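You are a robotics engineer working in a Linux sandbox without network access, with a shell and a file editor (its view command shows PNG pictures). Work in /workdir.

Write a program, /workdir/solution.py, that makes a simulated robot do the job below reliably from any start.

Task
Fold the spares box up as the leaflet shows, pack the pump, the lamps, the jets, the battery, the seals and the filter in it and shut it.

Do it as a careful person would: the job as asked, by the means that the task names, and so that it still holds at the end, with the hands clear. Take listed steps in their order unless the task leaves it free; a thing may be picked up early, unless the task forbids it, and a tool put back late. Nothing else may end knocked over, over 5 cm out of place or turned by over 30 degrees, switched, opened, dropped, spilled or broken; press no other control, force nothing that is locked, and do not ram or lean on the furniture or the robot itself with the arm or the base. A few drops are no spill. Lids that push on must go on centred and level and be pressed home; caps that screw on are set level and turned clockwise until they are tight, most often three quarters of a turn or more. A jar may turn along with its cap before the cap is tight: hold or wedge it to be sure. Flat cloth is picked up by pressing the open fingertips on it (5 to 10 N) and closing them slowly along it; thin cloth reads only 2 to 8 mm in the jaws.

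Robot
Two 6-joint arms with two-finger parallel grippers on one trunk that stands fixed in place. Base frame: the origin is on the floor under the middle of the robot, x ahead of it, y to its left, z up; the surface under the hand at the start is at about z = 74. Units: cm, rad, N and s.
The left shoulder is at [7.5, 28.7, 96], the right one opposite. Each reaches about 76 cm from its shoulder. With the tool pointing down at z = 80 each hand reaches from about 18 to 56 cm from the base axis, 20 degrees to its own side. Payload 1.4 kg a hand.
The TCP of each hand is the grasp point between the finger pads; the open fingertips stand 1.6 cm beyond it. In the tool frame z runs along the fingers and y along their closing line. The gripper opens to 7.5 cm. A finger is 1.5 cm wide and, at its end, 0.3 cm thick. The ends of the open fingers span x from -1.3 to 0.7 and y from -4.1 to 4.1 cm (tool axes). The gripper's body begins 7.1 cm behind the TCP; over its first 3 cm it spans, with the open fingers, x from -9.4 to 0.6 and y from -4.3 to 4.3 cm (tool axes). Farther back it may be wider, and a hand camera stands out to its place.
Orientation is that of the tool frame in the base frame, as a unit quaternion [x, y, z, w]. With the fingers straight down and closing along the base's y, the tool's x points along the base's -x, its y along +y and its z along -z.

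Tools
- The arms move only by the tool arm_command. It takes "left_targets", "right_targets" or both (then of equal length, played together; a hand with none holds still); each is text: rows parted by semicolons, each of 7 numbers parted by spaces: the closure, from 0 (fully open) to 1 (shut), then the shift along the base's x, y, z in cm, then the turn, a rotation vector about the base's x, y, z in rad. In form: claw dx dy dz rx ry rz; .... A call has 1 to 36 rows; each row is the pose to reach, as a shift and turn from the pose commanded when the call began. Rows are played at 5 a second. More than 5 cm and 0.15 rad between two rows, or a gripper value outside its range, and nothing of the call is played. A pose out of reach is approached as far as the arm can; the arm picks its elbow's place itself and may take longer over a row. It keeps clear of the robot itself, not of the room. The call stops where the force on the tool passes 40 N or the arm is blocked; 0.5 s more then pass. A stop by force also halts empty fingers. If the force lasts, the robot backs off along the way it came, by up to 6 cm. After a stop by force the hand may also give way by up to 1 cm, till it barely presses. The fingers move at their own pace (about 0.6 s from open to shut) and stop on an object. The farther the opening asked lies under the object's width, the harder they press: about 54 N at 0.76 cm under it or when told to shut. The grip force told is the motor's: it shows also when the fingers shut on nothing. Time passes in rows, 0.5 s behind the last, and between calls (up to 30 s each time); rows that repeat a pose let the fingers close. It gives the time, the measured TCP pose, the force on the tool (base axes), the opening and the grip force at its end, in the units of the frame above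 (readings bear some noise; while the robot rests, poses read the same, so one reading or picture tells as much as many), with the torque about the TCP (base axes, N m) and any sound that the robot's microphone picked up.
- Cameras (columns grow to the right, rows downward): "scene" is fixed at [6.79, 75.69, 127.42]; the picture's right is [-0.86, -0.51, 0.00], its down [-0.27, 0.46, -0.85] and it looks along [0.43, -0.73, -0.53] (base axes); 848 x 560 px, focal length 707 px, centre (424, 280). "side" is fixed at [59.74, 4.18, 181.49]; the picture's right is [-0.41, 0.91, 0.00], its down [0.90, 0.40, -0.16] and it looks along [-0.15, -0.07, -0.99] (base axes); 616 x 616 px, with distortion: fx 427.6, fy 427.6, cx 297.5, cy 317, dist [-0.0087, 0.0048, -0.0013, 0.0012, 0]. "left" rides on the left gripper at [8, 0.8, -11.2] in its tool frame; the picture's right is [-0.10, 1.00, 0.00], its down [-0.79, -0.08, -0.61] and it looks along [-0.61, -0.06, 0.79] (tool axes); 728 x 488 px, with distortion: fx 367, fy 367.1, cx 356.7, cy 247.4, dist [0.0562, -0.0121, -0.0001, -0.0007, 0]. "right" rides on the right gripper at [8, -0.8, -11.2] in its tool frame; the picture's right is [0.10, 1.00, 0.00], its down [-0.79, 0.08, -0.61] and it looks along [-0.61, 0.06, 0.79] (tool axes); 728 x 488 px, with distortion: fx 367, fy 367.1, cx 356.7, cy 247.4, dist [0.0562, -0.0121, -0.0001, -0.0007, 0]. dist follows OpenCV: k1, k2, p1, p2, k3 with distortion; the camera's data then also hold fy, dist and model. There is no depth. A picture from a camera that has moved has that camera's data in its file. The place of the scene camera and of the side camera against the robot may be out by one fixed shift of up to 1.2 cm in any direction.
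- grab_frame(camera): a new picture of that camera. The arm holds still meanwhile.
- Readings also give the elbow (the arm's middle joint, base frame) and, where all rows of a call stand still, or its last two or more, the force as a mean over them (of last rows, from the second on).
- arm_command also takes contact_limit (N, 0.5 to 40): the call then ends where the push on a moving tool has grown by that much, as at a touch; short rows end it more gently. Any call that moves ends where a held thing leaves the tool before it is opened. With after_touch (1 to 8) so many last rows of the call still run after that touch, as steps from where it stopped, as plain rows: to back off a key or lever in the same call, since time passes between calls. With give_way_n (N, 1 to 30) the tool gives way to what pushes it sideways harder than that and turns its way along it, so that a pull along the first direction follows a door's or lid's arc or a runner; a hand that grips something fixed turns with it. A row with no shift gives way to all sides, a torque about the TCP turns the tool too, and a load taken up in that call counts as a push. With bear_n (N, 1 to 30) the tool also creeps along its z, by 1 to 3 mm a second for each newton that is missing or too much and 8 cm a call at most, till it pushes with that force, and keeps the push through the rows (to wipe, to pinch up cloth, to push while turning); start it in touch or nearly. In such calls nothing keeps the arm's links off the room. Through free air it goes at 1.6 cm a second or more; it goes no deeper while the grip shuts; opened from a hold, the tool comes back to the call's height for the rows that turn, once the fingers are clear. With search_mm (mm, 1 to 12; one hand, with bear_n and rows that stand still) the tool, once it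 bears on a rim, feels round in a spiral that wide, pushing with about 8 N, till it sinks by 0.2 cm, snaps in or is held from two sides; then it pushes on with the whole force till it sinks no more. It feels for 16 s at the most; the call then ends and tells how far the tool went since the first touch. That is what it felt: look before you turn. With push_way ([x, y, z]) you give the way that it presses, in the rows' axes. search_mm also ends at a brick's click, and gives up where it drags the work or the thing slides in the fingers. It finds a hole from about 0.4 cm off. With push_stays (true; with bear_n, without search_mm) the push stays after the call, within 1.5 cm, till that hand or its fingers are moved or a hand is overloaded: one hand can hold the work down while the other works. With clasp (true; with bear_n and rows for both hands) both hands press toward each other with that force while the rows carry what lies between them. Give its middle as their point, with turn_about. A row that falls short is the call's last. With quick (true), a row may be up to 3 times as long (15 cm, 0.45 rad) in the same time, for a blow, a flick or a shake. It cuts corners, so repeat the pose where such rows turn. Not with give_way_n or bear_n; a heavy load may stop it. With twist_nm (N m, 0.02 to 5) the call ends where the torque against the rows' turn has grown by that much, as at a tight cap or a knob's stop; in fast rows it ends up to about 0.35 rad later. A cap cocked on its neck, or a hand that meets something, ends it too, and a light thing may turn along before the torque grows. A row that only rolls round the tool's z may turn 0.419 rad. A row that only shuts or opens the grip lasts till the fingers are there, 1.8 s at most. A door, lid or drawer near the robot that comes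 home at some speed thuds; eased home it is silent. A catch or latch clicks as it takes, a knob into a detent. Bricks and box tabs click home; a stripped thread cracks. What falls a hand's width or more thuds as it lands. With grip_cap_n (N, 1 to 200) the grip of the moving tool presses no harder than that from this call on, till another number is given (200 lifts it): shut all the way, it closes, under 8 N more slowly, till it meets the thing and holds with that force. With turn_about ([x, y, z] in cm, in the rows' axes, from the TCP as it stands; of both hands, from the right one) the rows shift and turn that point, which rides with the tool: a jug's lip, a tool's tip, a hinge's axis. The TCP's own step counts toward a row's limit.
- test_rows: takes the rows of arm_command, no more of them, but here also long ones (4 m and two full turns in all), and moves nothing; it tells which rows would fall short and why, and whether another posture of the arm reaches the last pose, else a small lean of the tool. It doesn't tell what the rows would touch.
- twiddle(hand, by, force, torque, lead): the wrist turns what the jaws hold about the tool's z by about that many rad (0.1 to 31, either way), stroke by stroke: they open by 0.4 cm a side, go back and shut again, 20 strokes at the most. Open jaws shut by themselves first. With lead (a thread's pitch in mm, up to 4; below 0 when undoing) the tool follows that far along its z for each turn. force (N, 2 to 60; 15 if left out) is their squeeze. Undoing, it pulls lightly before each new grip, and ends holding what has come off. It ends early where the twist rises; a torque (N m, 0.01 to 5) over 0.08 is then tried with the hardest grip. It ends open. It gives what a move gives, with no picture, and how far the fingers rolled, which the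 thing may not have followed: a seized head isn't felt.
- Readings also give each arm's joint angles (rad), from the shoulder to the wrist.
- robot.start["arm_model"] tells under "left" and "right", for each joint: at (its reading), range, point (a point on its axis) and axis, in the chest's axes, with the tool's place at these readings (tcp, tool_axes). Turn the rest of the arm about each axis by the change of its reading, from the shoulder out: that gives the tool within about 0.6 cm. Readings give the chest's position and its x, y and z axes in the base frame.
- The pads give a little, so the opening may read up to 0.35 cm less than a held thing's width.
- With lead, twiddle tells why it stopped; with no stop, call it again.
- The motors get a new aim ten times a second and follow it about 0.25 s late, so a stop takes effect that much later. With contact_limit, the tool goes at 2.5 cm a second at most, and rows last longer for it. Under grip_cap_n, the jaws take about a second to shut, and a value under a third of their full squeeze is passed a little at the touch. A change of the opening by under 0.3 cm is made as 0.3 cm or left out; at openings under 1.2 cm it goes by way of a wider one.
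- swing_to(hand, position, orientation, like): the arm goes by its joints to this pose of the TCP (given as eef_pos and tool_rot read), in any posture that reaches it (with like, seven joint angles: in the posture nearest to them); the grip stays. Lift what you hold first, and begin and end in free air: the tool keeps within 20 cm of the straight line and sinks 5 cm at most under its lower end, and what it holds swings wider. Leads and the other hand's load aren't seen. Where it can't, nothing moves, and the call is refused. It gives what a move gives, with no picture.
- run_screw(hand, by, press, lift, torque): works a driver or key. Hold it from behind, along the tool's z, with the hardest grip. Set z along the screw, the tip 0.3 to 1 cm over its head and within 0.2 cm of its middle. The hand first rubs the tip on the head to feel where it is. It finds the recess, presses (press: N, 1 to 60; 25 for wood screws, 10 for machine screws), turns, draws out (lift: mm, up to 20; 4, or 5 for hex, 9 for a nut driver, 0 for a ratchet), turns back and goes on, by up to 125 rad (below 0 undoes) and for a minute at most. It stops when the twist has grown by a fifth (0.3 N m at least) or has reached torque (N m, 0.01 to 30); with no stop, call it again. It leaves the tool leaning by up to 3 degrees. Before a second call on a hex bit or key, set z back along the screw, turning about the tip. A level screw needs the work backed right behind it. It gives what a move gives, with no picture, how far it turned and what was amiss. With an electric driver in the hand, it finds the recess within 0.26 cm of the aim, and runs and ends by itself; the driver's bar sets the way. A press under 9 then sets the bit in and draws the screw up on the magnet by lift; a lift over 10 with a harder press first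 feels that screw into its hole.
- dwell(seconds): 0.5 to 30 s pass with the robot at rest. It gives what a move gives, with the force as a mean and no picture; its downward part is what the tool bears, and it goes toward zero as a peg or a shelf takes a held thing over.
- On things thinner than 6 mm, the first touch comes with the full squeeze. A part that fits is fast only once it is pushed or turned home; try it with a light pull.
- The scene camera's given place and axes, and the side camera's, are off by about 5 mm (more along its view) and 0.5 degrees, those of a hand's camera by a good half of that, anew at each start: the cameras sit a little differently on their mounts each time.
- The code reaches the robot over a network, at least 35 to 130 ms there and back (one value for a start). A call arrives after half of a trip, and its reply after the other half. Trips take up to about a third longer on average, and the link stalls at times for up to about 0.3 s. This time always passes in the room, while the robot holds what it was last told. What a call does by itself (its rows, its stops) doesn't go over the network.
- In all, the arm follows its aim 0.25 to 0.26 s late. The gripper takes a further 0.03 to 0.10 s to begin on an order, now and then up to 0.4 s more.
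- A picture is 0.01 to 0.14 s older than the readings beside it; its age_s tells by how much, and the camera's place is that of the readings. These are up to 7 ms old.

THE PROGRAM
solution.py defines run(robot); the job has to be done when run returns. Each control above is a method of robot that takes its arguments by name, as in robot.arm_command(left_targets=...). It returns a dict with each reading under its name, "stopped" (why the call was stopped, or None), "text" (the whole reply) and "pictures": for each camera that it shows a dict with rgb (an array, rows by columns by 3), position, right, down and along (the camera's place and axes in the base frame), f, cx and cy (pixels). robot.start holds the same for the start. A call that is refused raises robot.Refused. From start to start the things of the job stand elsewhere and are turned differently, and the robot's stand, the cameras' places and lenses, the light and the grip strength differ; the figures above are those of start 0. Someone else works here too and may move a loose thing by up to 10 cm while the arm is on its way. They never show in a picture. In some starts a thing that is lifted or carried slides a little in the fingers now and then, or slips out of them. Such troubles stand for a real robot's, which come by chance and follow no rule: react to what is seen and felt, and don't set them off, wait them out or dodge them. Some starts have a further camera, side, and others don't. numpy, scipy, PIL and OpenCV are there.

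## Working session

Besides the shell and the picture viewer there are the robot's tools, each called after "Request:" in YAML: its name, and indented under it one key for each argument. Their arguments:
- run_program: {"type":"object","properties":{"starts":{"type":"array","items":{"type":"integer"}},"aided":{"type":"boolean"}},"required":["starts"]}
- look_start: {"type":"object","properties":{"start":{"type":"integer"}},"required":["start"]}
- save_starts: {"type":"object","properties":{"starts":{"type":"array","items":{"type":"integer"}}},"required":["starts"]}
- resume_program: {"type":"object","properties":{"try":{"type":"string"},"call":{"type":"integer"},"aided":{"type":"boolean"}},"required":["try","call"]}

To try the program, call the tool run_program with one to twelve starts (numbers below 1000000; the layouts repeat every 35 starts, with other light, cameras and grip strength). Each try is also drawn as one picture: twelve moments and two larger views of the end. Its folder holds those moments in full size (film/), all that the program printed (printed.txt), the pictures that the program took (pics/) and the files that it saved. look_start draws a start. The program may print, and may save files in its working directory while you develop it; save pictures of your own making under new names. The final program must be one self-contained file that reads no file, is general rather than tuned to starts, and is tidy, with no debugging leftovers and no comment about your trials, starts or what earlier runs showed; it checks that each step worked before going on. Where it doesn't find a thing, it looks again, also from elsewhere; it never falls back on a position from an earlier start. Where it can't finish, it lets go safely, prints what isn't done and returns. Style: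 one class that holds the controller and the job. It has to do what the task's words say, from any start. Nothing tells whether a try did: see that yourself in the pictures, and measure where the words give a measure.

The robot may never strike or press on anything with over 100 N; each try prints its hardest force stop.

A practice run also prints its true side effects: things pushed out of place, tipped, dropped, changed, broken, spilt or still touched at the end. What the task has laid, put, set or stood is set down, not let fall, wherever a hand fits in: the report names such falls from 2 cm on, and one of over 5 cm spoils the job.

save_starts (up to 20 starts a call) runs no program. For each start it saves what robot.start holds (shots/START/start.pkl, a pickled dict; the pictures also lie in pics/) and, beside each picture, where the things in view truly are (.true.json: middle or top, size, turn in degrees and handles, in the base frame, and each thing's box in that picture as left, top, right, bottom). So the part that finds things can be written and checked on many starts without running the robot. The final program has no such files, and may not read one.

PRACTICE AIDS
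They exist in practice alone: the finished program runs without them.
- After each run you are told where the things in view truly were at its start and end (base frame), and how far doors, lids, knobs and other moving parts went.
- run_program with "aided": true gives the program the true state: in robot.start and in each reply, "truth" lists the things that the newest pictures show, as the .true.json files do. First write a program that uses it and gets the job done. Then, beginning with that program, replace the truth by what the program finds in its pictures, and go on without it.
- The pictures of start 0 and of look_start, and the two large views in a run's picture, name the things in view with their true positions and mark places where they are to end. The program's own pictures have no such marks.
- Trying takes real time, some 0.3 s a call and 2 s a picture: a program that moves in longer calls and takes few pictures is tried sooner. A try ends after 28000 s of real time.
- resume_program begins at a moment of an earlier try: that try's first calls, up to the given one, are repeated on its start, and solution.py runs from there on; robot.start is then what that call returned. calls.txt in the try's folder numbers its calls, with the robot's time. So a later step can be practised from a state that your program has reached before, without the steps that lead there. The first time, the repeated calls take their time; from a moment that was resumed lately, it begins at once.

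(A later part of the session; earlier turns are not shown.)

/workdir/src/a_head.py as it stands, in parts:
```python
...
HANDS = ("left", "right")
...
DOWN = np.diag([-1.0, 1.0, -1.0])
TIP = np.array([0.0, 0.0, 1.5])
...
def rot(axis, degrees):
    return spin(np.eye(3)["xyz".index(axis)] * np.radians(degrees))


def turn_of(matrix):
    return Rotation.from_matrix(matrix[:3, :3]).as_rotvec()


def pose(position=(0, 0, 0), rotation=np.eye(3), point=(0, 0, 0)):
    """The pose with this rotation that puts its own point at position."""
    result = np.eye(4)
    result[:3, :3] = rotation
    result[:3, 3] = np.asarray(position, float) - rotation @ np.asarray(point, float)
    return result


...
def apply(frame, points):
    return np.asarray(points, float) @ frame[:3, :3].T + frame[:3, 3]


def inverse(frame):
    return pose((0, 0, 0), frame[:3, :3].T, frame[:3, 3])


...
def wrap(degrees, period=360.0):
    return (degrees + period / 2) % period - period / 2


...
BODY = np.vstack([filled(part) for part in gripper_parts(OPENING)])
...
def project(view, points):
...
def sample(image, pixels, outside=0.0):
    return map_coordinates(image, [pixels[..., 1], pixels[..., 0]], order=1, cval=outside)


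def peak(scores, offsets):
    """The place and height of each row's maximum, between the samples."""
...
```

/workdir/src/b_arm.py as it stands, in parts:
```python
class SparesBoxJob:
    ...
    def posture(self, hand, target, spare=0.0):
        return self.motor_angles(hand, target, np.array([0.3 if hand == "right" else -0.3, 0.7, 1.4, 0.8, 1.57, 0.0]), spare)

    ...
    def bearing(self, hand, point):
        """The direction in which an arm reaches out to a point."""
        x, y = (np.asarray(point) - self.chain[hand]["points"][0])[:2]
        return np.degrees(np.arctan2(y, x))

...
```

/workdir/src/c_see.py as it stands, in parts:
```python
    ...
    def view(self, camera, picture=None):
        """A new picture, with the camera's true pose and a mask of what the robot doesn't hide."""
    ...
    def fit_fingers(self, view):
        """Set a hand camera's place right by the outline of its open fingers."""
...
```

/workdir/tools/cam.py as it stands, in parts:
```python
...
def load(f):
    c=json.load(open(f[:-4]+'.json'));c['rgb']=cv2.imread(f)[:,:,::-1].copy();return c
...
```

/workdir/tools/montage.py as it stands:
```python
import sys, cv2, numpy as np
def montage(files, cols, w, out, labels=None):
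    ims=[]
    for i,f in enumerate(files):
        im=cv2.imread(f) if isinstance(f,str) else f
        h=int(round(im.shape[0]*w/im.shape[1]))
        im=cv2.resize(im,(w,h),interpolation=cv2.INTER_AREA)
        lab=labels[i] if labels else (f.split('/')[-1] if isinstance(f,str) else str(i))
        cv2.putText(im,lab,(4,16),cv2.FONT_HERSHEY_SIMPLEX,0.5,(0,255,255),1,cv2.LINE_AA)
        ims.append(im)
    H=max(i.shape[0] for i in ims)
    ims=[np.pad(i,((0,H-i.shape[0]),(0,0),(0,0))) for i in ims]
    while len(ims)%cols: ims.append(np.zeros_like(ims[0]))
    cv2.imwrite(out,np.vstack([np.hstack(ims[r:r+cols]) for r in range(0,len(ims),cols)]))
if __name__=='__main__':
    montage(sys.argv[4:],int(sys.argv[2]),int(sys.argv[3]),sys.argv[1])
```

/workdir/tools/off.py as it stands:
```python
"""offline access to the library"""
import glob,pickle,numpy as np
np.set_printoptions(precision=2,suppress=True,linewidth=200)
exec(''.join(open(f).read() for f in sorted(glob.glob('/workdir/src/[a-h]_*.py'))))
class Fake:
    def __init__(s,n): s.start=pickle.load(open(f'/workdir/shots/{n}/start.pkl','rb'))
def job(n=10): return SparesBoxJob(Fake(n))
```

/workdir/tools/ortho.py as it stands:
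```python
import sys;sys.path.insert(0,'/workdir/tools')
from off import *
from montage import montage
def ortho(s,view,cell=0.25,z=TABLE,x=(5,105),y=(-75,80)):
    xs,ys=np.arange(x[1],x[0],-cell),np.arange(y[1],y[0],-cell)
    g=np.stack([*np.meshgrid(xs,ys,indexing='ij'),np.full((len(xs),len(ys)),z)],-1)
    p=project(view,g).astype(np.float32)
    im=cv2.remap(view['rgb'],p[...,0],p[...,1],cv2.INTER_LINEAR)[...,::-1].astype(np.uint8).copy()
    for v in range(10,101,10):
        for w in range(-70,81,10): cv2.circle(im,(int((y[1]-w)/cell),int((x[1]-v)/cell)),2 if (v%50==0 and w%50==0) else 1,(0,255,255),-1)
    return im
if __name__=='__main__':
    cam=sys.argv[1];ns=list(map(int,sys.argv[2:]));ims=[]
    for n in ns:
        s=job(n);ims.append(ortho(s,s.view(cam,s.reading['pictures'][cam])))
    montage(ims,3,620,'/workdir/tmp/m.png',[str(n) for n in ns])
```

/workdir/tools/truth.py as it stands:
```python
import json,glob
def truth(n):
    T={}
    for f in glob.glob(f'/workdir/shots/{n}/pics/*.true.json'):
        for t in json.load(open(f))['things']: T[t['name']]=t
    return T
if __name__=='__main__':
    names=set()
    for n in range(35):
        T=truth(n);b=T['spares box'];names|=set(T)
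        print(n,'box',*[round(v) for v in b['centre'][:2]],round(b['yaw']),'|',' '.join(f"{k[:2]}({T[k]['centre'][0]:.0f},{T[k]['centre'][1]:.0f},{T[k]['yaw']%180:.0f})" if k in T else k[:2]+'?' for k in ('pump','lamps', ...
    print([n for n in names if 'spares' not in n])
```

View /workdir/tmp/m.png

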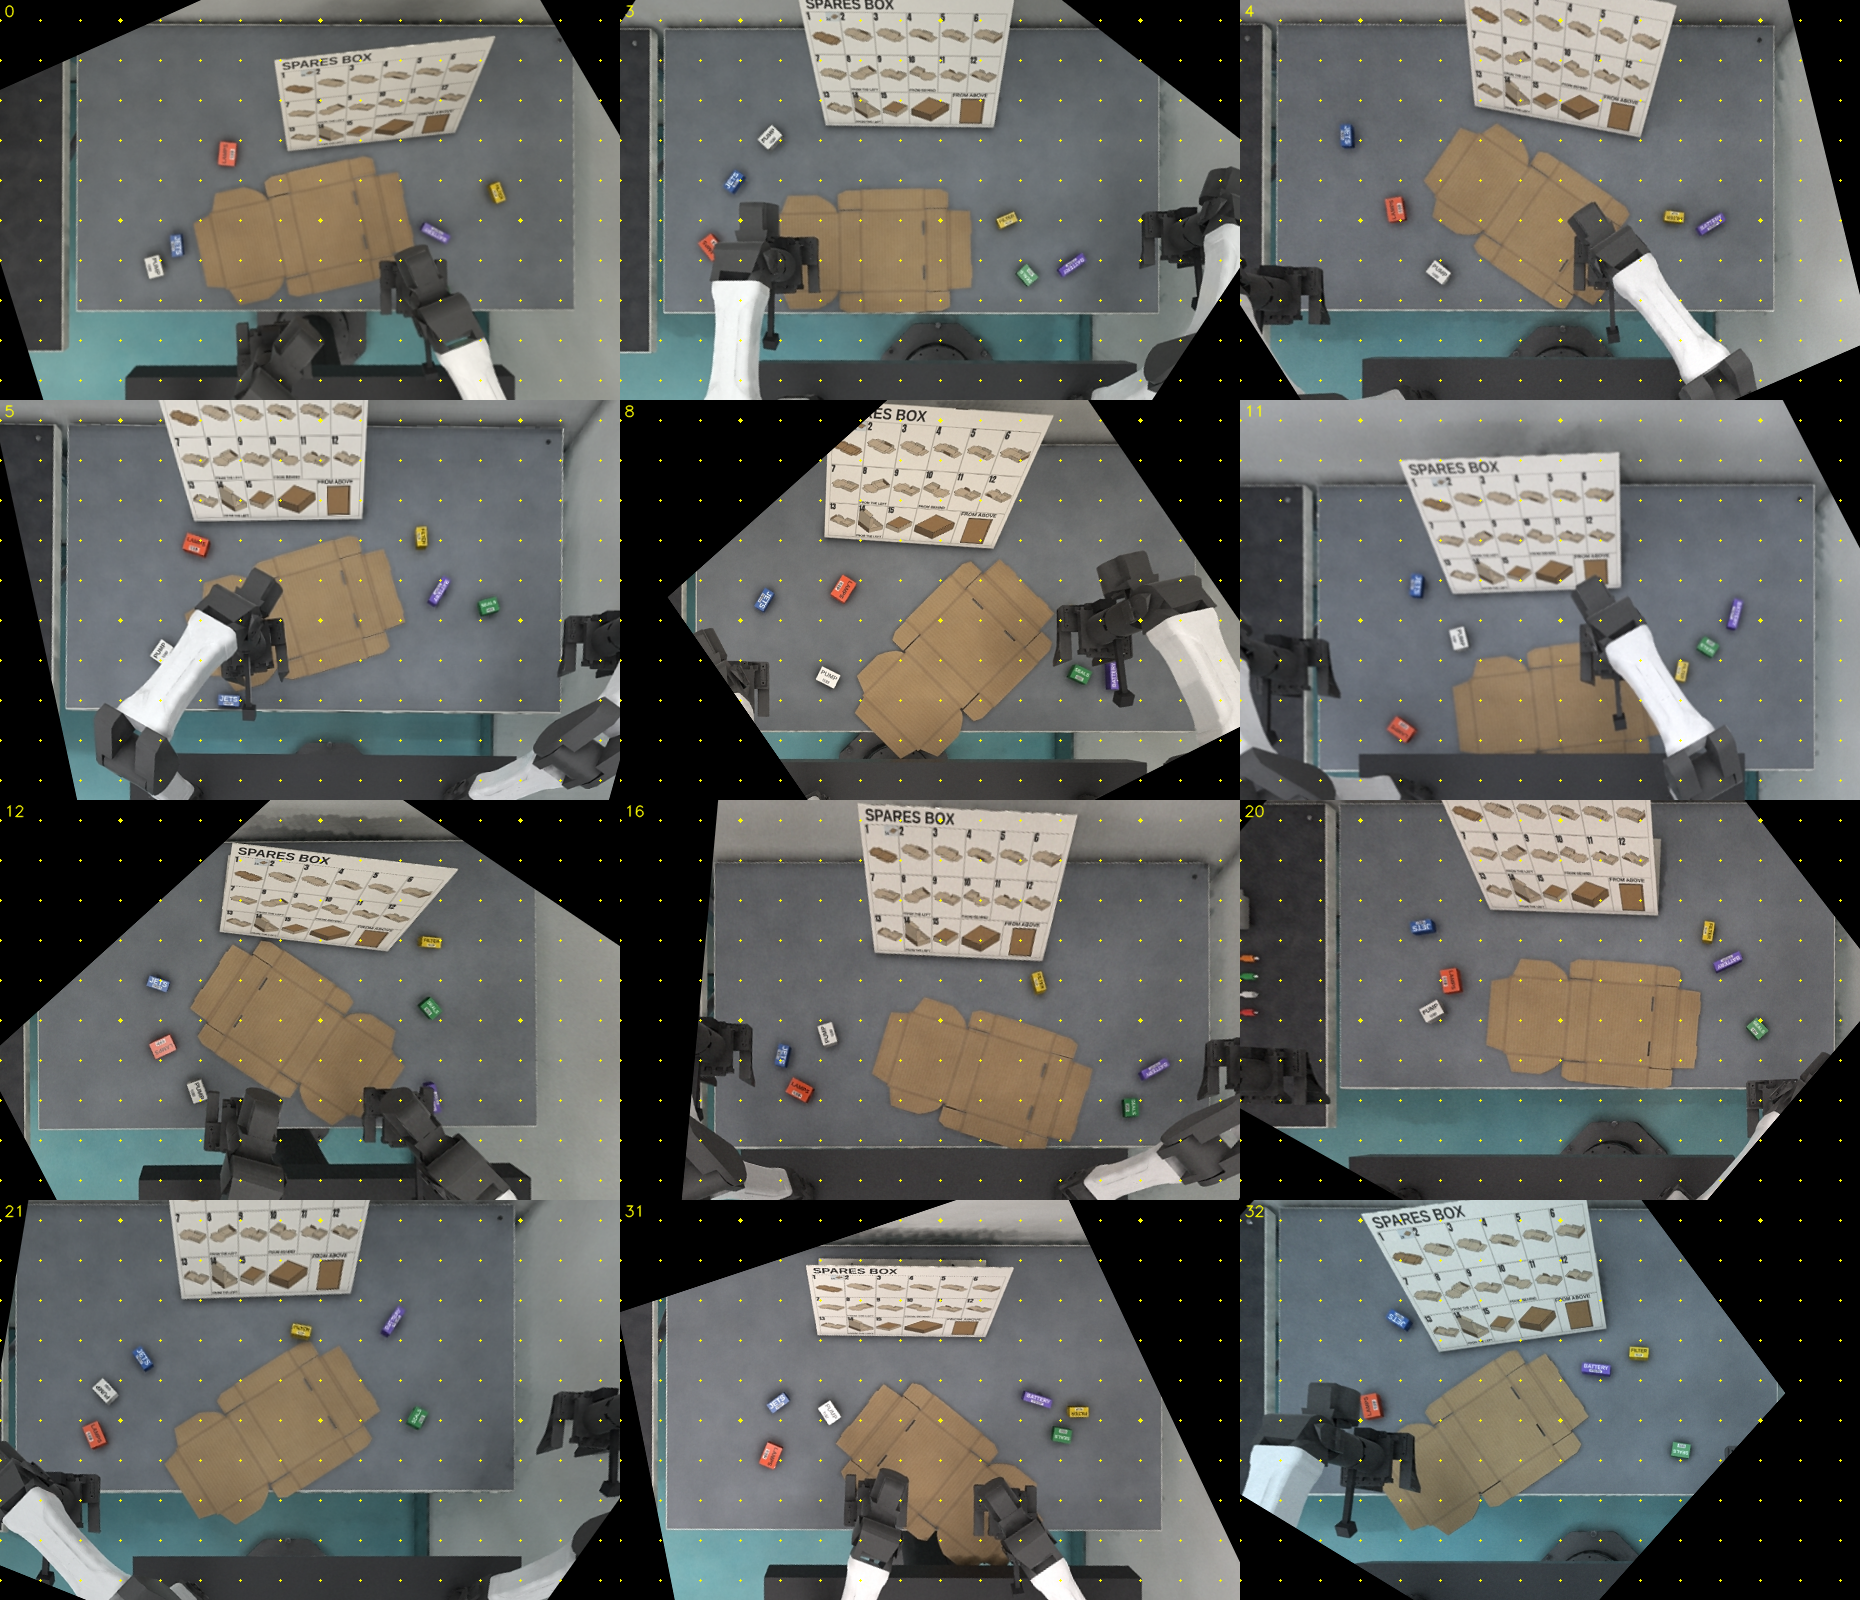

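```bash
cd /workdir; cat > tmp/t.py <<'E'
import sys;sys.path.insert(0,'tools')
from off import *
from truth import truth
s=job(10)
print(s.chain['left']['range'],s.chain['left']['points'])
for lean in (0,10,20,30,40,45,48,55,60,70,80):
    out=[]
    for roll in (0,180):
        best=None
        for r in np.arange(30,85,0.5):
            T=pose((6+r,30,74.6),rot('y',-lean)@rot('z',roll)@DOWN,TIP)
            if s.posture('left',T,0.0) is not None: best=(r,s.posture('left',T,0.045) is not None, apply(T,BODY)[:,2].min()-74)
        out.append(best)
    print(lean,out)
sz={}
for n in range(35):
    s=job(n);T=truth(n);row=[]
    for k in ('pump','lamps','jets','battery','seals','filter'):
        c=np.array(T[k]['centre']);sz.setdefault(k,set()).add(tuple(T[k]['size']))
        d=[np.linalg.norm((c-s.chain[h]['points'][0])[:2]) for h in HANDS]
        if min(d)>60: row.append(f"{k} {d[0]:.0f}/{d[1]:.0f} rel {wrap(T[k]['yaw']-s.bearing(HANDS[int(np.argmin(d))],c),180):.0f}")
    print(n,s.chain['left']['points'][0],row)
print(sz)
E
python3 tmp/t.py
```

```text
[[-2.58  3.02]
 [-1.54  2.06]
 [ 0.03  3.05]
 [-1.54  1.54]
 [ 0.03  3.11]
 [-2.06  2.06]] [[  5.99  29.99  91.91]
 [  7.77  29.09  96.  ]
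 [ 11.41  27.25 122.08]
 [ 33.78  15.95 124.99]
 [ 37.33  14.16 117.6 ]
 [ 33.8   15.91 114.06]]
0 [(np.float64(48.5), True, np.float64(0.5)), None]
10 [(np.float64(53.0), True, np.float64(0.3886479092152655)), None]
20 [(np.float64(57.5), True, np.float64(0.2837176447597187)), None]
30 [(np.float64(62.0), True, np.float64(0.18839745962155519)), None]
40 [(np.float64(66.5), False, np.float64(0.10558360939185718)), None]
45 [(np.float64(68.0), True, np.float64(0.06966991411007939)), None]
48 [(np.float64(69.5), False, np.float64(0.05004280280381579)), None]
55 [(np.float64(71.5), False, np.float64(-0.757888333613721)), None]
60 [(np.float64(73.0), False, np.float64(-2.0272413359521693)), None]
70 [(np.float64(75.0), False, np.float64(-4.496454292218644)), None]
80 [(np.float64(76.0), False, np.float64(-6.8108140637463634)), None]
0 [ 6.   30.   91.91] ['lamps 61/80 rel 2']
1 [ 6.01 29.99 91.92] []
2 [ 6.02 29.99 91.93] ['seals 87/61 rel 66']
3 [ 5.99 30.   91.91] ['pump 66/98 rel -55']
4 [ 6.01 30.01 91.91] ['jets 68/104 rel -17']
5 [ 6.02 30.01 91.9 ] ['lamps 62/88 rel 70', 'filter 84/65 rel -3']
6 [ 6.   30.02 91.91] []
7 [ 5.99 30.   91.92] ['pump 64/91 rel 87', 'battery 94/60 rel 52']
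8 [ 6.03 30.01 91.91] []
9 [ 5.99 30.   91.91] []
10 [ 5.99 29.99 91.91] ['pump 60/93 rel 76']
11 [ 6.01 30.01 91.91] []
12 [ 6.   29.99 91.91] ['filter 85/63 rel 81']
13 [ 6.01 30.01 91.9 ] ['battery 84/63 rel 84']
14 [ 6.02 30.   91.91] ['lamps 63/93 rel 85', 'jets 65/88 rel 70']
15 [ 6.02 29.99 91.91] []
16 [ 6.01 30.01 91.93] []
17 [ 6.02 30.   91.92] ['battery 81/64 rel -25']
18 [ 6.01 30.01 91.9 ] []
19 [ 5.99 30.02 91.89] ['pump 66/91 rel 19']
20 [ 6.01 29.99 91.9 ] ['jets 67/92 rel -84', 'filter 94/65 rel -2']
21 [ 6.  30.  91.9] ['jets 60/94 rel 21', 'battery 84/69 rel -44', 'filter 70/74 rel -80']
22 [ 6.02 30.   91.91] ['jets 69/93 rel 74', 'battery 72/63 rel -66', 'seals 80/62 rel -72']
23 [ 6.02 30.   91.92] []
24 [ 6.02 30.   91.91] []
25 [ 6.02 30.01 91.89] ['seals 77/68 rel -62']
26 [ 5.99 29.99 91.9 ] ['filter 85/62 rel -5']
27 [ 6.   30.   91.91] []
28 [ 6.01 29.99 91.9 ] ['lamps 67/80 rel 86']
29 [ 6.   30.   91.91] []
30 [ 6.   30.01 91.93] []
31 [ 6.02 29.99 91.92] []
32 [ 6.03 30.   91.9 ] ['jets 70/98 rel 50', 'battery 69/61 rel 64', 'filter 79/62 rel 77']
33 [ 6.   29.99 91.89] []
34 [ 6.02 30.   91.92] ['lamps 63/86 rel -27']
{'pump': {(5.0, 3.6, 2.0)}, 'lamps': {(5.6, 4.0, 1.7)}, 'jets': {(5.2, 2.6, 1.8)}, 'battery': {(7.0, 2.2, 2.0)}, 'seals': {(4.4, 3.4, 1.7)}, 'filter': {(4.6, 2.4, 2.1)}}
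```

```bash
cd /workdir
ls -la runs/*/shots.pkl | awk '{print $5,$9}' | tail -60; cp -r src old/src_ctx7
```

```text
14993788 runs/010_start10/shots.pkl
7888772 runs/026_start10/shots.pkl
7530032 runs/027_start10/shots.pkl
9688201 runs/028_start10/shots.pkl
3227767 runs/029_start10/shots.pkl
1075827 runs/030_start10/shots.pkl
5379421 runs/031_start10/shots.pkl
11117616 runs/032_start10/shots.pkl
7888854 runs/033_start10/shots.pkl
1075833 runs/034_start10/shots.pkl
3586184 runs/035_start10/shots.pkl
2511344 runs/036_start10/shots.pkl
7532957 runs/037_start10/shots.pkl
12910272 runs/038_start10/shots.pkl
4304425 runs/039_start10/shots.pkl
7531375 runs/040_start10/shots.pkl
18290338 runs/041_start10/shots.pkl
2511398 runs/042_start10/shots.pkl
1075979 runs/043_start10/shots.pkl
1075968 runs/044_start10/shots.pkl
3586379 runs/045_start10/shots.pkl
17216375 runs/046_start10/shots.pkl
1075959 runs/047_start10/shots.pkl
6455545 runs/048_start10/shots.pkl
6455114 runs/049_start10/shots.pkl
5380616 runs/050_start10/shots.pkl
18291753 runs/052_start10/shots.pkl
7531607 runs/053_start10/shots.pkl
7531597 runs/054_start10/shots.pkl
9682487 runs/055_start10/shots.pkl
7530919 runs/056_start10/shots.pkl
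7531081 runs/057_start10/shots.pkl
8607333 runs/058_start10/shots.pkl
11834192 runs/059_start10/shots.pkl
8966665 runs/060_start10/shots.pkl
1075994 runs/061_start10/shots.pkl
6456487 runs/062_start10/shots.pkl
1076490 runs/063_start10/shots.pkl
3229271 runs/064_start10/shots.pkl
2152544 runs/065_start10/shots.pkl
11836149 runs/066_start10/shots.pkl
1076939 runs/067_start10/shots.pkl
2510903 runs/068_start10/shots.pkl
1076145 runs/069_start10/shots.pkl
4303345 runs/070_start10/shots.pkl
3587454 runs/071_start10/shots.pkl
3587472 runs/072_start10/shots.pkl
4304398 runs/074_start10/shots.pkl
```

```bash
cd /workdir; cat > tmp/t.py <<'E'
import sys;sys.path.insert(0,'tools')
from off import *
s=job(10)
S=pickle.load(open('runs/010_start10/shots.pkl','rb'))
for rgb,v,r in S:
    s.reading=r;h=v['camera'];v=dict(v);v['light']=gaussian_filter(rgb.astype(np.float32).mean(2),0.7)
    n=s.fit_fingers(v);e=s.lens_error[h]
    tip=apply(inverse(s.mount[h]),TIP)
    print(h,n,e[:3,3],np.degrees(turn_of(e)),'tip shift in tool',apply(s.mount[h]@e,tip)-TIP, r[h+'_width'])
for n in range(12):
    s=job(n)
    for h in HANDS:
        v=s.view(h,s.reading['pictures'][h]);k=s.fit_fingers(v);e=s.lens_error[h];tip=apply(inverse(s.mount[h]),TIP)
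        print(n,h,k,e[:3,3],np.degrees(turn_of(e)),'tip shift in tool',apply(s.mount[h]@e,tip)-TIP)
E
python3 tmp/t.py
```

```text
right 48 [ 0.17 -0.26 -0.15] [-0.01  0.14  0.24] tip shift in tool [0.31 0.18 0.04] 7.49
right 32 [ 0.19 -0.35  0.28] [-0.1   0.01 -0.1 ] tip shift in tool [0.1  0.18 0.42] 7.49
right 30 [ 0.18 -0.32  0.27] [-0.06  0.05  0.  ] tip shift in tool [0.09 0.18 0.4 ] 7.49
right 40 [ 0.17 -0.41  0.13] [-1.64 -0.   -0.04] tip shift in tool [-0.09  0.18  0.11] 7.49
right 48 [ 0.16 -0.44  0.1 ] [-1.43  0.09  0.17] tip shift in tool [-0.01  0.19  0.14] 7.49
right 38 [ 0.19 -0.46  0.3 ] [-0.44  0.05  0.  ] tip shift in tool [0.1  0.19 0.46] 7.49
right 29 [ 0.19 -0.3   0.27] [-0.06  0.02 -0.07] tip shift in tool [0.08 0.19 0.39] 7.49
left 48 [-0.  -0.1 -0.7] [0.2  0.   0.02] tip shift in tool [ 0.55  0.05 -0.46] 7.49
left 48 [-0.01 -0.08 -0.74] [0.22 0.   0.02] tip shift in tool [ 0.56  0.05 -0.51] 7.49
left 48 [-0.01 -0.08 -0.74] [ 0.25 -0.    0.01] tip shift in tool [ 0.57  0.05 -0.51] 7.49
left 48 [-0.01 -0.07 -0.75] [ 0.24 -0.    0.  ] tip shift in tool [ 0.57  0.05 -0.51] 7.49
left 48 [-0.   -0.08 -0.71] [0.22 0.   0.01] tip shift in tool [ 0.55  0.05 -0.48] 7.49
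left 46 [ 0.   -0.03 -0.73] [0.25 0.   0.04] tip shift in tool [ 0.53  0.05 -0.52] 7.49
left 48 [-0.01 -0.09 -0.73] [0.22 0.   0.02] tip shift in tool [ 0.56  0.05 -0.5 ] 7.49
0 left 52 [ 0.04 -0.42 -0.69] [-0.91  0.01 -0.06] tip shift in tool [ 0.55  0.1  -0.42]
0 right 47 [ 0.03 -0.16  0.02] [ 0.02 -0.03 -0.08] tip shift in tool [0.12 0.01 0.12]
1 left 51 [ 0.06 -0.03 -0.09] [ 0.11  0.04 -0.01] tip shift in tool [ 0.1   0.08 -0.04]
1 right 52 [ 0.02 -0.18 -0.15] [-0.17  0.    0.1 ] tip shift in tool [ 0.2  -0.   -0.03]
2 left 52 [ 0.13 -0.12 -0.61] [-0.32  0.03 -0.11] tip shift in tool [ 0.39  0.18 -0.45]
2 right 44 [-0.   -0.63 -0.01] [-2.1  -0.02  0.01] tip shift in tool [ 0.05 -0.01  0.07]
3 left 49 [ 0.09 -0.8  -0.01] [-2.07  0.04 -0.  ] tip shift in tool [0.18 0.12 0.19]
3 right 52 [ 0.11 -0.07 -0.89] [-0.24  0.09  0.4 ] tip shift in tool [ 0.56  0.09 -0.7 ]
4 left 46 [ 0.06 -0.13 -0.5 ] [0.25 0.04 0.03] tip shift in tool [ 0.46  0.12 -0.28]
4 right 52 [-0.11 -0.22 -0.67] [-0.22 -0.02  0.13] tip shift in tool [ 0.53 -0.16 -0.43]
5 left 40 [ 0.14 -0.44  0.2 ] [-1.51  0.06 -0.01] tip shift in tool [-0.12  0.14  0.22]
5 right 47 [ 0.02 -0.16 -0.46] [0.04 0.11 0.28] tip shift in tool [ 0.42  0.01 -0.26]
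6 left 21 [ 0.18 -0.12 -0.07] [0.   0.08 0.06] tip shift in tool [0.12 0.21 0.02]
6 right 49 [ 0.31  0.37 -1.19] [ 0.06  0.02 -0.05] tip shift in tool [ 0.48  0.27 -1.16]
7 left 52 [-0.09 -0.01 -0.11] [ 0.06 -0.03 -0.06] tip shift in tool [ 0.1  -0.09 -0.07]
7 right 50 [-0.15  0.1  -0.66] [-0.    0.02  0.46] tip shift in tool [ 0.32 -0.16 -0.58]
8 left 39 [ 0.11 -0.07 -0.3 ] [ 0.15 -0.05 -0.36] tip shift in tool [ 0.26  0.11 -0.18]
8 right 52 [ 0.16 -0.12  0.13] [-0.25  0.03  0.08] tip shift in tool [-0.03  0.17  0.14]
9 left 39 [ 0.14  0.19 -0.67] [-0.14  0.05 -0.1 ] tip shift in tool [ 0.21  0.17 -0.66]
9 right 48 [0.08 0.08 0.05] [0.47 0.08 0.11] tip shift in tool [0.02 0.1  0.05]
10 left 48 [-0.01 -0.09 -0.73] [0.23 0.   0.02] tip shift in tool [ 0.56  0.05 -0.49]
10 right 29 [ 0.18 -0.32  0.27] [-0.07  0.05  0.02] tip shift in tool [0.09 0.18 0.4 ]
11 left 40 [-0.01 -0.26 -1.17] [ 0.1  -0.05 -0.1 ] tip shift in tool [ 0.94  0.06 -0.76]
11 right 48 [-0.08 -0.15 -0.86] [0.07 0.07 0.24] tip shift in tool [ 0.66 -0.13 -0.58]
```

```bash
cd /workdir; cat > tmp/t.py <<'E'
import sys;sys.path.insert(0,'tools')
from off import *
from montage import montage
ims=[]
for n,h in ((10,'left'),(10,'right'),(11,'left'),(7,'left')):
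    s=job(n)
    v=s.view(h,s.reading['pictures'][h])
    im=(255*(v['rgb'][...,::-1]/255)**0.6).astype(np.uint8)
    im=cv2.resize(im,None,fx=2,fy=2,interpolation=cv2.INTER_CUBIC)
    half=3.75
    for sg in (1,-1):
        P=[(0.6,sg*(half+np.interp(z,(-5.3,-1.2,0,1.2),(2.45,.82,.56,.33))),z) for z in np.linspace(-4.9,1.6,24)]+[(0.6,sg*half,z) for z in np.linspace(-4.9,1.6,24)]+[(-0.7,sg*half,1.6),(-3.4,sg*half,-1),(-5,sg*half,-2.5)]
        for p in project({**v,'pose':s.mount[h]},np.array(P)): cv2.circle(im,(int(p[0]*2+1),int(p[1]*2+1)),1,(0,255,255),-1)
    ims.append(im[0:640,200:1260])
montage(ims,2,1000,'tmp/m.png')
E
python3 tmp/t.py
```

```text
(no output)
```

View /workdir/tmp/m.png

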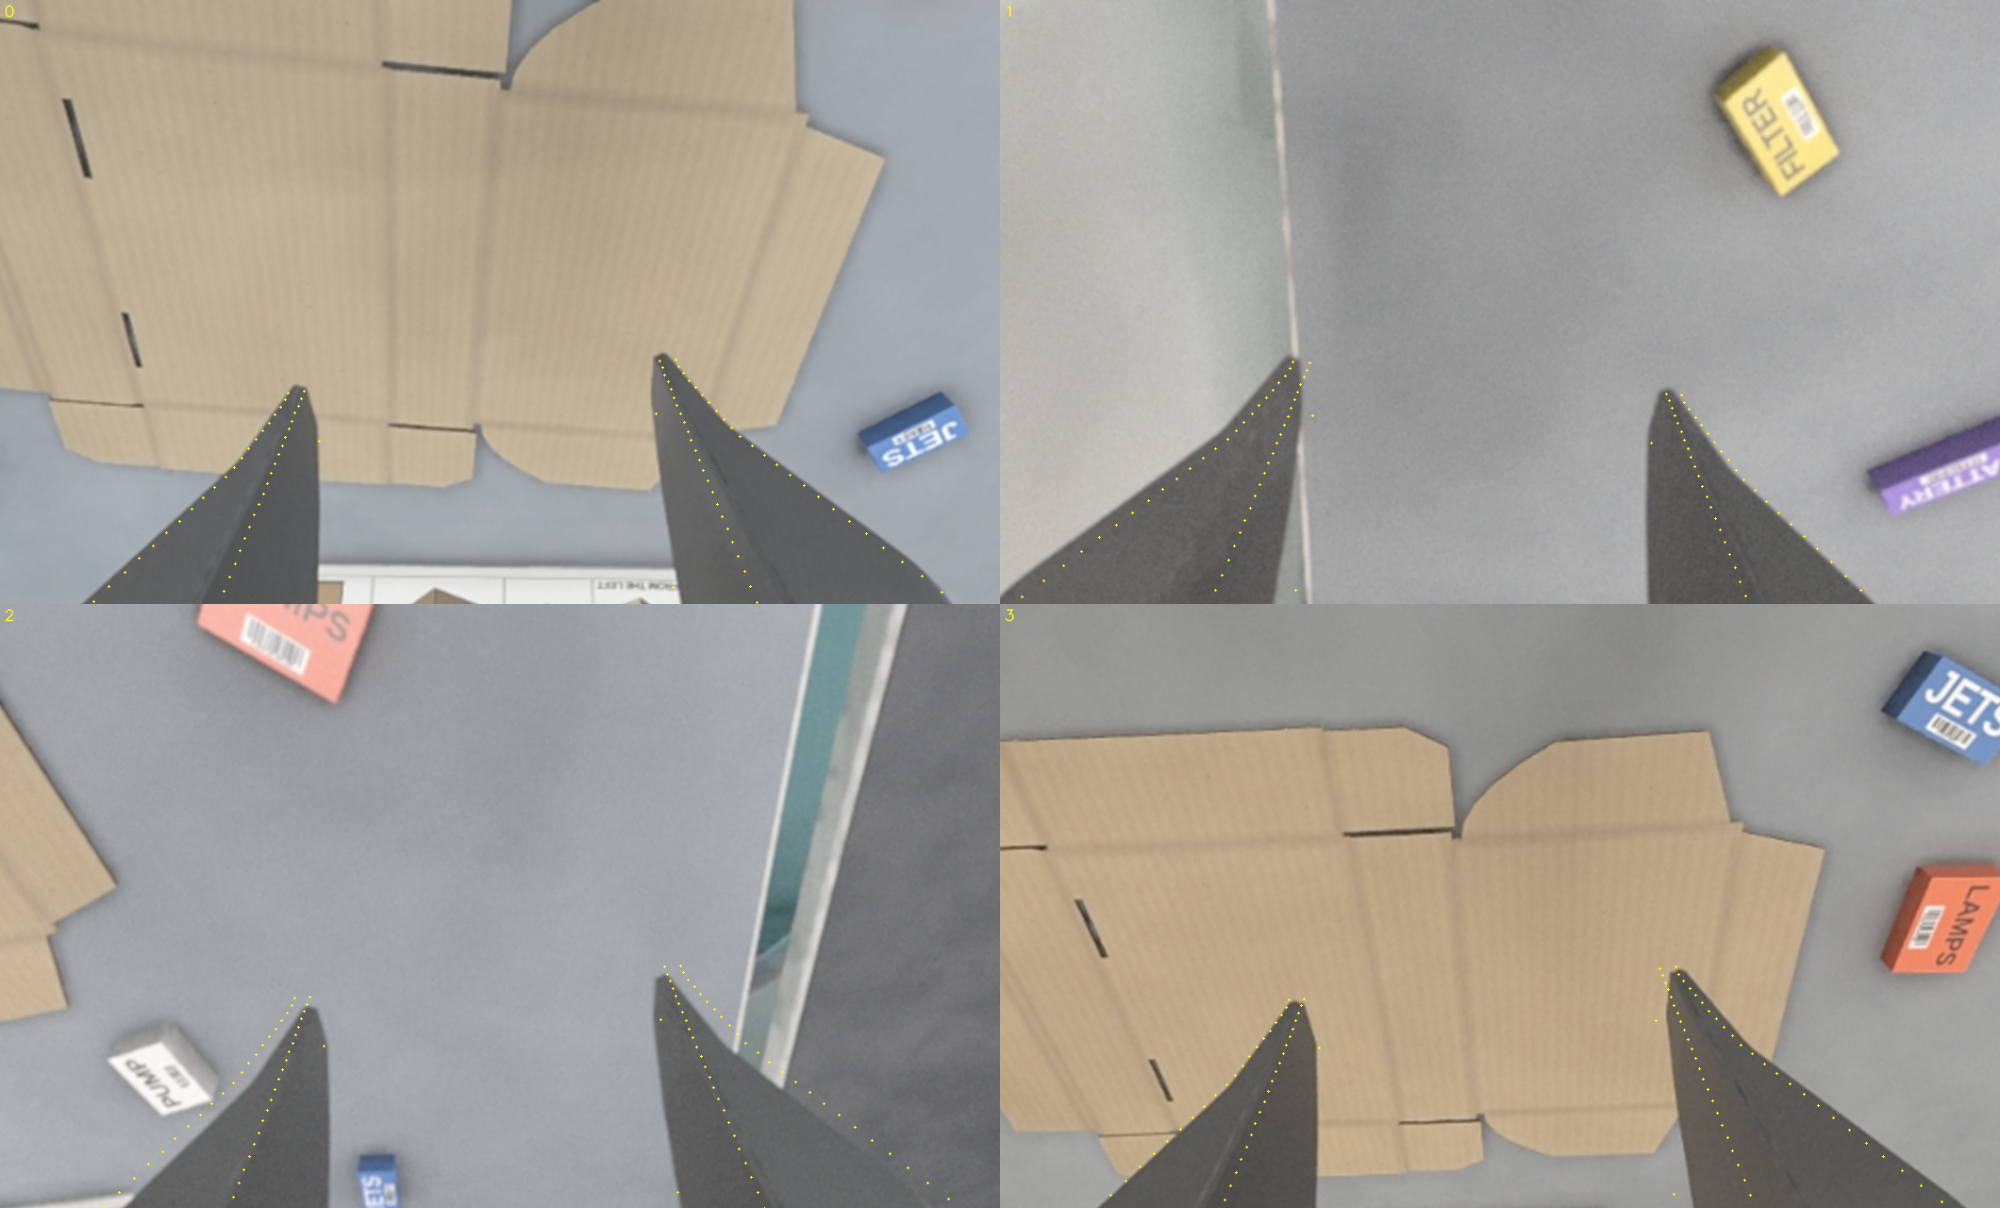

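```bash
cd /workdir; cat > tmp/ff.py <<'E'
import sys;sys.path.insert(0,'tools')
from off import *
def fit(self,view,thick=(2.45,.82,.56,.33),hyp=0.0,dbg=None):
    hand = view["camera"]
    half = self.reading[hand + "_width"] / 2
    points, normals = [], []
    for s in (1, -1):
        for z in np.linspace(-3.5, 1.0, 16):
            points += [(0.6, s * (half + np.interp(z, (-5.3, -1.2, 0.0, 1.2), thick)), z), (z - 2.35+hyp, s * half, z)]
            normals += [(0, s, 0), (0, -s, 0)]
    points, normals = np.array(points), np.array(normals)
    level = np.log(view["light"] + 10)
    def seen(shift, places):
        return project({**view, "pose": self.mount[hand] @ pose(shift)}, places)
    shift = np.zeros(3)
    for reach in (20, 10, 4):
        pixels = seen(shift, points)
        outward = np.sign(seen(shift, points + 0.05 * normals) - pixels)[:, :1] * (1, 0)
        offsets = np.arange(-reach - 2, reach + 2.1, 0.5)
        values = sample(level, pixels[:, None] + offsets[:, None] * outward[:, None])
        found, height = peak(values[:, 4:] - values[:, :-4], offsets[2:-2])
        targets = (pixels + found[:, None] * outward)[height > 0.1]
        base=points[height>0.1];out=outward[height>0.1]
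        def res(x):
            a=seen(x,base);return a
        # distance to the edge line along rows
        tang=np.array([ (seen(shift,points[np.clip(np.arange(len(points))+2,0,len(points)-1)])-pixels)][0])
        tang[[30,31,62,63]]=tang[[28,29,60,61]]
        nrm=np.c_[tang[:,1],-tang[:,0]];nrm/=np.linalg.norm(nrm,axis=1)[:,None];nrm*=np.sign(nrm[:,:1]*outward[:,:1])
        nrm=nrm[height>0.1]
        f=lambda x:((seen(x, base) - targets)*nrm).sum(1)
        shift = least_squares(lambda x: np.r_[f(x)/(reach/4), x / 0.4], shift, loss="soft_l1").x
    r=np.full(len(points),np.nan);r[height>0.1]=f(shift)
    return shift,r
if __name__=='__main__':
    out=[];R=[]
    for n in range(40):
        s=job(n)
        for h in HANDS:
            v=s.view(h,s.reading['pictures'][h]);sh,r=fit(s,v);out.append(sh);R.append(r)
            if n<8 or n in(10,11):print(n,h,sh,np.isfinite(r).sum(),np.nanstd(r))
    print(np.mean(out,0),np.std(out,0));R=np.nanmedian(R,0).reshape(2,16,2);print(R[...,0]);print(R[...,1])
    s=job(10)
    for rgb,v,r in pickle.load(open('runs/010_start10/shots.pkl','rb')):
        s.reading=r;v=dict(v);v['light']=gaussian_filter(rgb.astype(np.float32).mean(2),0.7);print(v['camera'],fit(s,v)[0])
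E
python3 tmp/ff.py
```

```text
0 left [ 0.06 -0.41  0.12] 58 1.7065549647084315
0 right [ 0.01 -0.14  0.96] 58 1.8772213449359134
1 left [ 0.07 -0.5   1.17] 60 2.1856482724510644
1 right [-0.02 -0.37  0.78] 60 2.078145882772833
2 left [ 0.15 -0.27  0.48] 59 1.8658442798376336
2 right [-0.03 -0.33  0.67] 60 2.0079816184630706
3 left [ 0.13 -0.42  0.65] 59 2.0028994440037176
3 right [ 0.08 -0.33  0.48] 60 1.8337076719418195
4 left [ 0.1  -0.28  0.77] 57 2.013603528456667
4 right [-0.12 -0.61  0.35] 60 1.9987851726332677
5 left [ 0.18 -0.26  0.95] 58 1.926795022044671
5 right [-0.02 -0.02  0.65] 56 1.808082461339639
6 left [ 0.43 -0.41  0.37] 48 1.984228934037331
6 right [ 0.28 -0.07  0.22] 58 1.8295045599774622
7 left [-0.07 -0.37  1.18] 60 2.0622967065609945
7 right [-0.18 -0.23  0.66] 58 2.0277536831826852
10 left [ 0.04 -0.11  0.45] 58 1.9433503312511629
10 right [ 0.15 -0.22  0.92] 58 1.9179973714367105
11 left [ 0.02 -0.41  0.12] 54 1.87578947091012
11 right [-0.12 -0.08  0.31] 58 1.8469959801829232
[ 0.02 -0.27  0.75] [0.21 0.16 0.35]
[[-1.33 -1.12 -0.88 -0.69 -0.53 -0.43 -0.26 -0.21  0.33  1.62  2.22  1.95  1.69  1.55  1.51  1.38]
 [-1.38 -1.12 -0.98 -0.87 -0.66 -0.51 -0.35 -0.25  0.31  1.62  2.15  1.88  1.7   1.56  1.38  1.26]]
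[[ 5.13  5.17  5.13  4.62  3.86  3.25  2.52  1.95  1.28  0.58 -0.03 -0.68 -1.36 -1.91 -2.42 -2.59]
 [ 4.83  5.03  4.96  4.28  3.71  3.2   2.56  1.93  1.27  0.69  0.07 -0.62 -1.19 -1.87 -2.36 -2.52]]
right [ 0.15 -0.22  0.92]
right [ 0.15 -0.22  0.91]
right [ 0.15 -0.22  0.91]
right [ 0.15 -0.22  0.91]
right [ 0.16 -0.23  0.93]
right [ 0.16 -0.22  0.93]
right [ 0.15 -0.21  0.91]
left [ 0.04 -0.1   0.44]
left [ 0.03 -0.1   0.45]
left [ 0.04 -0.11  0.44]
left [ 0.03 -0.11  0.46]
left [ 0.04 -0.11  0.46]
left [ 0.04 -0.1   0.46]
left [ 0.03 -0.11  0.47]
```

```bash
cd /workdir; cat > tmp/ff2.py <<'E'
import sys;sys.path.insert(0,'tools')
from off import *
Z=np.linspace(-3.5,1.0,10)
def model(th,hy,half):
    return np.array([[np.c_[np.full(len(Z),0.6),s*(half+th),Z],np.c_[hy,np.full(len(Z),s*half),Z]] for s in (1,-1)]).reshape(4,len(Z),3)
def fit(self,view,th,hy):
    hand=view['camera'];half=self.reading[hand+'_width']/2
    points=model(th,hy,half);level=np.log(view['light']+10)
    seen=lambda x,p:project({**view,'pose':self.mount[hand]@pose(x)},p)
    shift=np.zeros(3)
    for reach in (20,10,4):
        pixels=seen(shift,points);along=np.gradient(pixels,axis=1)
        normals=np.stack([along[...,1],-along[...,0]],-1)/np.linalg.norm(along,axis=-1)[...,None]
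        normals*=np.sign(normals[...,:1]*(pixels-pixels[[1,0,3,2]])[...,:1])
        pixels,normals=pixels.reshape(-1,2),normals.reshape(-1,2)
        offsets=np.arange(-reach-2,reach+2.1,0.5)
        values=sample(level,pixels[:,None]+offsets[:,None]*normals[:,None])
        found,height=peak(values[:,4:]-values[:,:-4],offsets[2:-2])
        f=lambda x:((seen(x,points).reshape(-1,2)-pixels)*normals).sum(1)-found
        shift=least_squares(lambda x:np.r_[f(x)[height>0.1]*4/reach,x/0.4],shift,loss='soft_l1').x
    return shift,f,height>0.1,normals,seen
th=np.interp(Z,(-5.3,-1.2,0,1.2),(2.45,.82,.56,.33));hy=Z-2.35
J=[(job(n),h) for n in range(40) for h in HANDS];V=[s.view(h,s.reading['pictures'][h]) for s,h in J]
for it in range(4):
    F=[fit(s,v,th,hy) for (s,h),v in zip(J,V)];sh=np.array([f[0] for f in F]);m=np.median(sh,0)
    print(m,sh.std(0),np.median([np.std(f[1](f[0])[f[2]]) for f in F]))
    D=[]
    for (s,h),(x,f,ok,nrm,seen) in zip(J,F):
        half=s.reading[h+'_width']/2;r=f(x-m)
        g=((seen(x,model(th+0.01,hy+0.01,half))-seen(x,model(th,hy,half))).reshape(-1,2)*nrm).sum(1)/0.01
        D.append(np.where(ok,-r/g,np.nan).reshape(2,2,-1))
    D=np.nanmedian(np.array(D).reshape(-1,2,len(Z)),0);th=th+D[0];hy=hy+D[1]
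    print(th,hy)
print(sh[:24].T)
E
python3 tmp/ff2.py
```

```text
[ 0.03 -0.27  0.74] [0.21 0.16 0.35] 1.9578070985448996
[1.78 1.57 1.36 1.15 0.95 0.78 0.64 0.55 0.47 0.38] [-4.12 -3.64 -3.24 -2.75 -2.42 -2.14 -1.87 -1.6  -1.33 -0.92]
[ 0.03  0.05 -0.14] [0.22 0.16 0.34] 0.7454286480621426
[1.77 1.56 1.35 1.14 0.94 0.76 0.67 0.58 0.49 0.39] [-4.08 -3.71 -3.38 -3.08 -2.72 -2.47 -2.09 -1.71 -1.4  -0.88]
[ 0.03 -0.   -0.01] [0.22 0.16 0.34] 0.47888457543543206
[1.78 1.57 1.36 1.15 0.94 0.76 0.67 0.58 0.48 0.39] [-4.07 -3.67 -3.35 -3.03 -2.69 -2.41 -2.17 -1.76 -1.37 -0.89]
[ 0.03 -0.   -0.01] [0.22 0.16 0.34] 0.4592185399591392
[1.77 1.57 1.35 1.15 0.94 0.76 0.67 0.58 0.47 0.39] [-4.08 -3.68 -3.35 -3.03 -2.71 -2.44 -2.16 -1.76 -1.41 -0.9 ]
[[ 0.04  0.02  0.05  0.01  0.13 -0.01  0.11  0.11  0.09 -0.1   0.16  0.01  0.4   0.31 -0.1  -0.15  0.11  0.17  0.15  0.08  0.02  0.17 -0.01 -0.1 ]
 [-0.17  0.13 -0.22 -0.12 -0.01 -0.06 -0.16 -0.06 -0.   -0.36  0.01  0.27 -0.11  0.19 -0.1   0.04 -0.02 -0.12 -0.21  0.17  0.17  0.05 -0.12  0.19]
 [-0.63  0.19  0.35  0.03 -0.31 -0.14 -0.14 -0.34 -0.01 -0.46  0.17 -0.16 -0.46 -0.54  0.39 -0.14  0.17  0.34  0.21  0.43 -0.33  0.13 -0.68 -0.46]]
```

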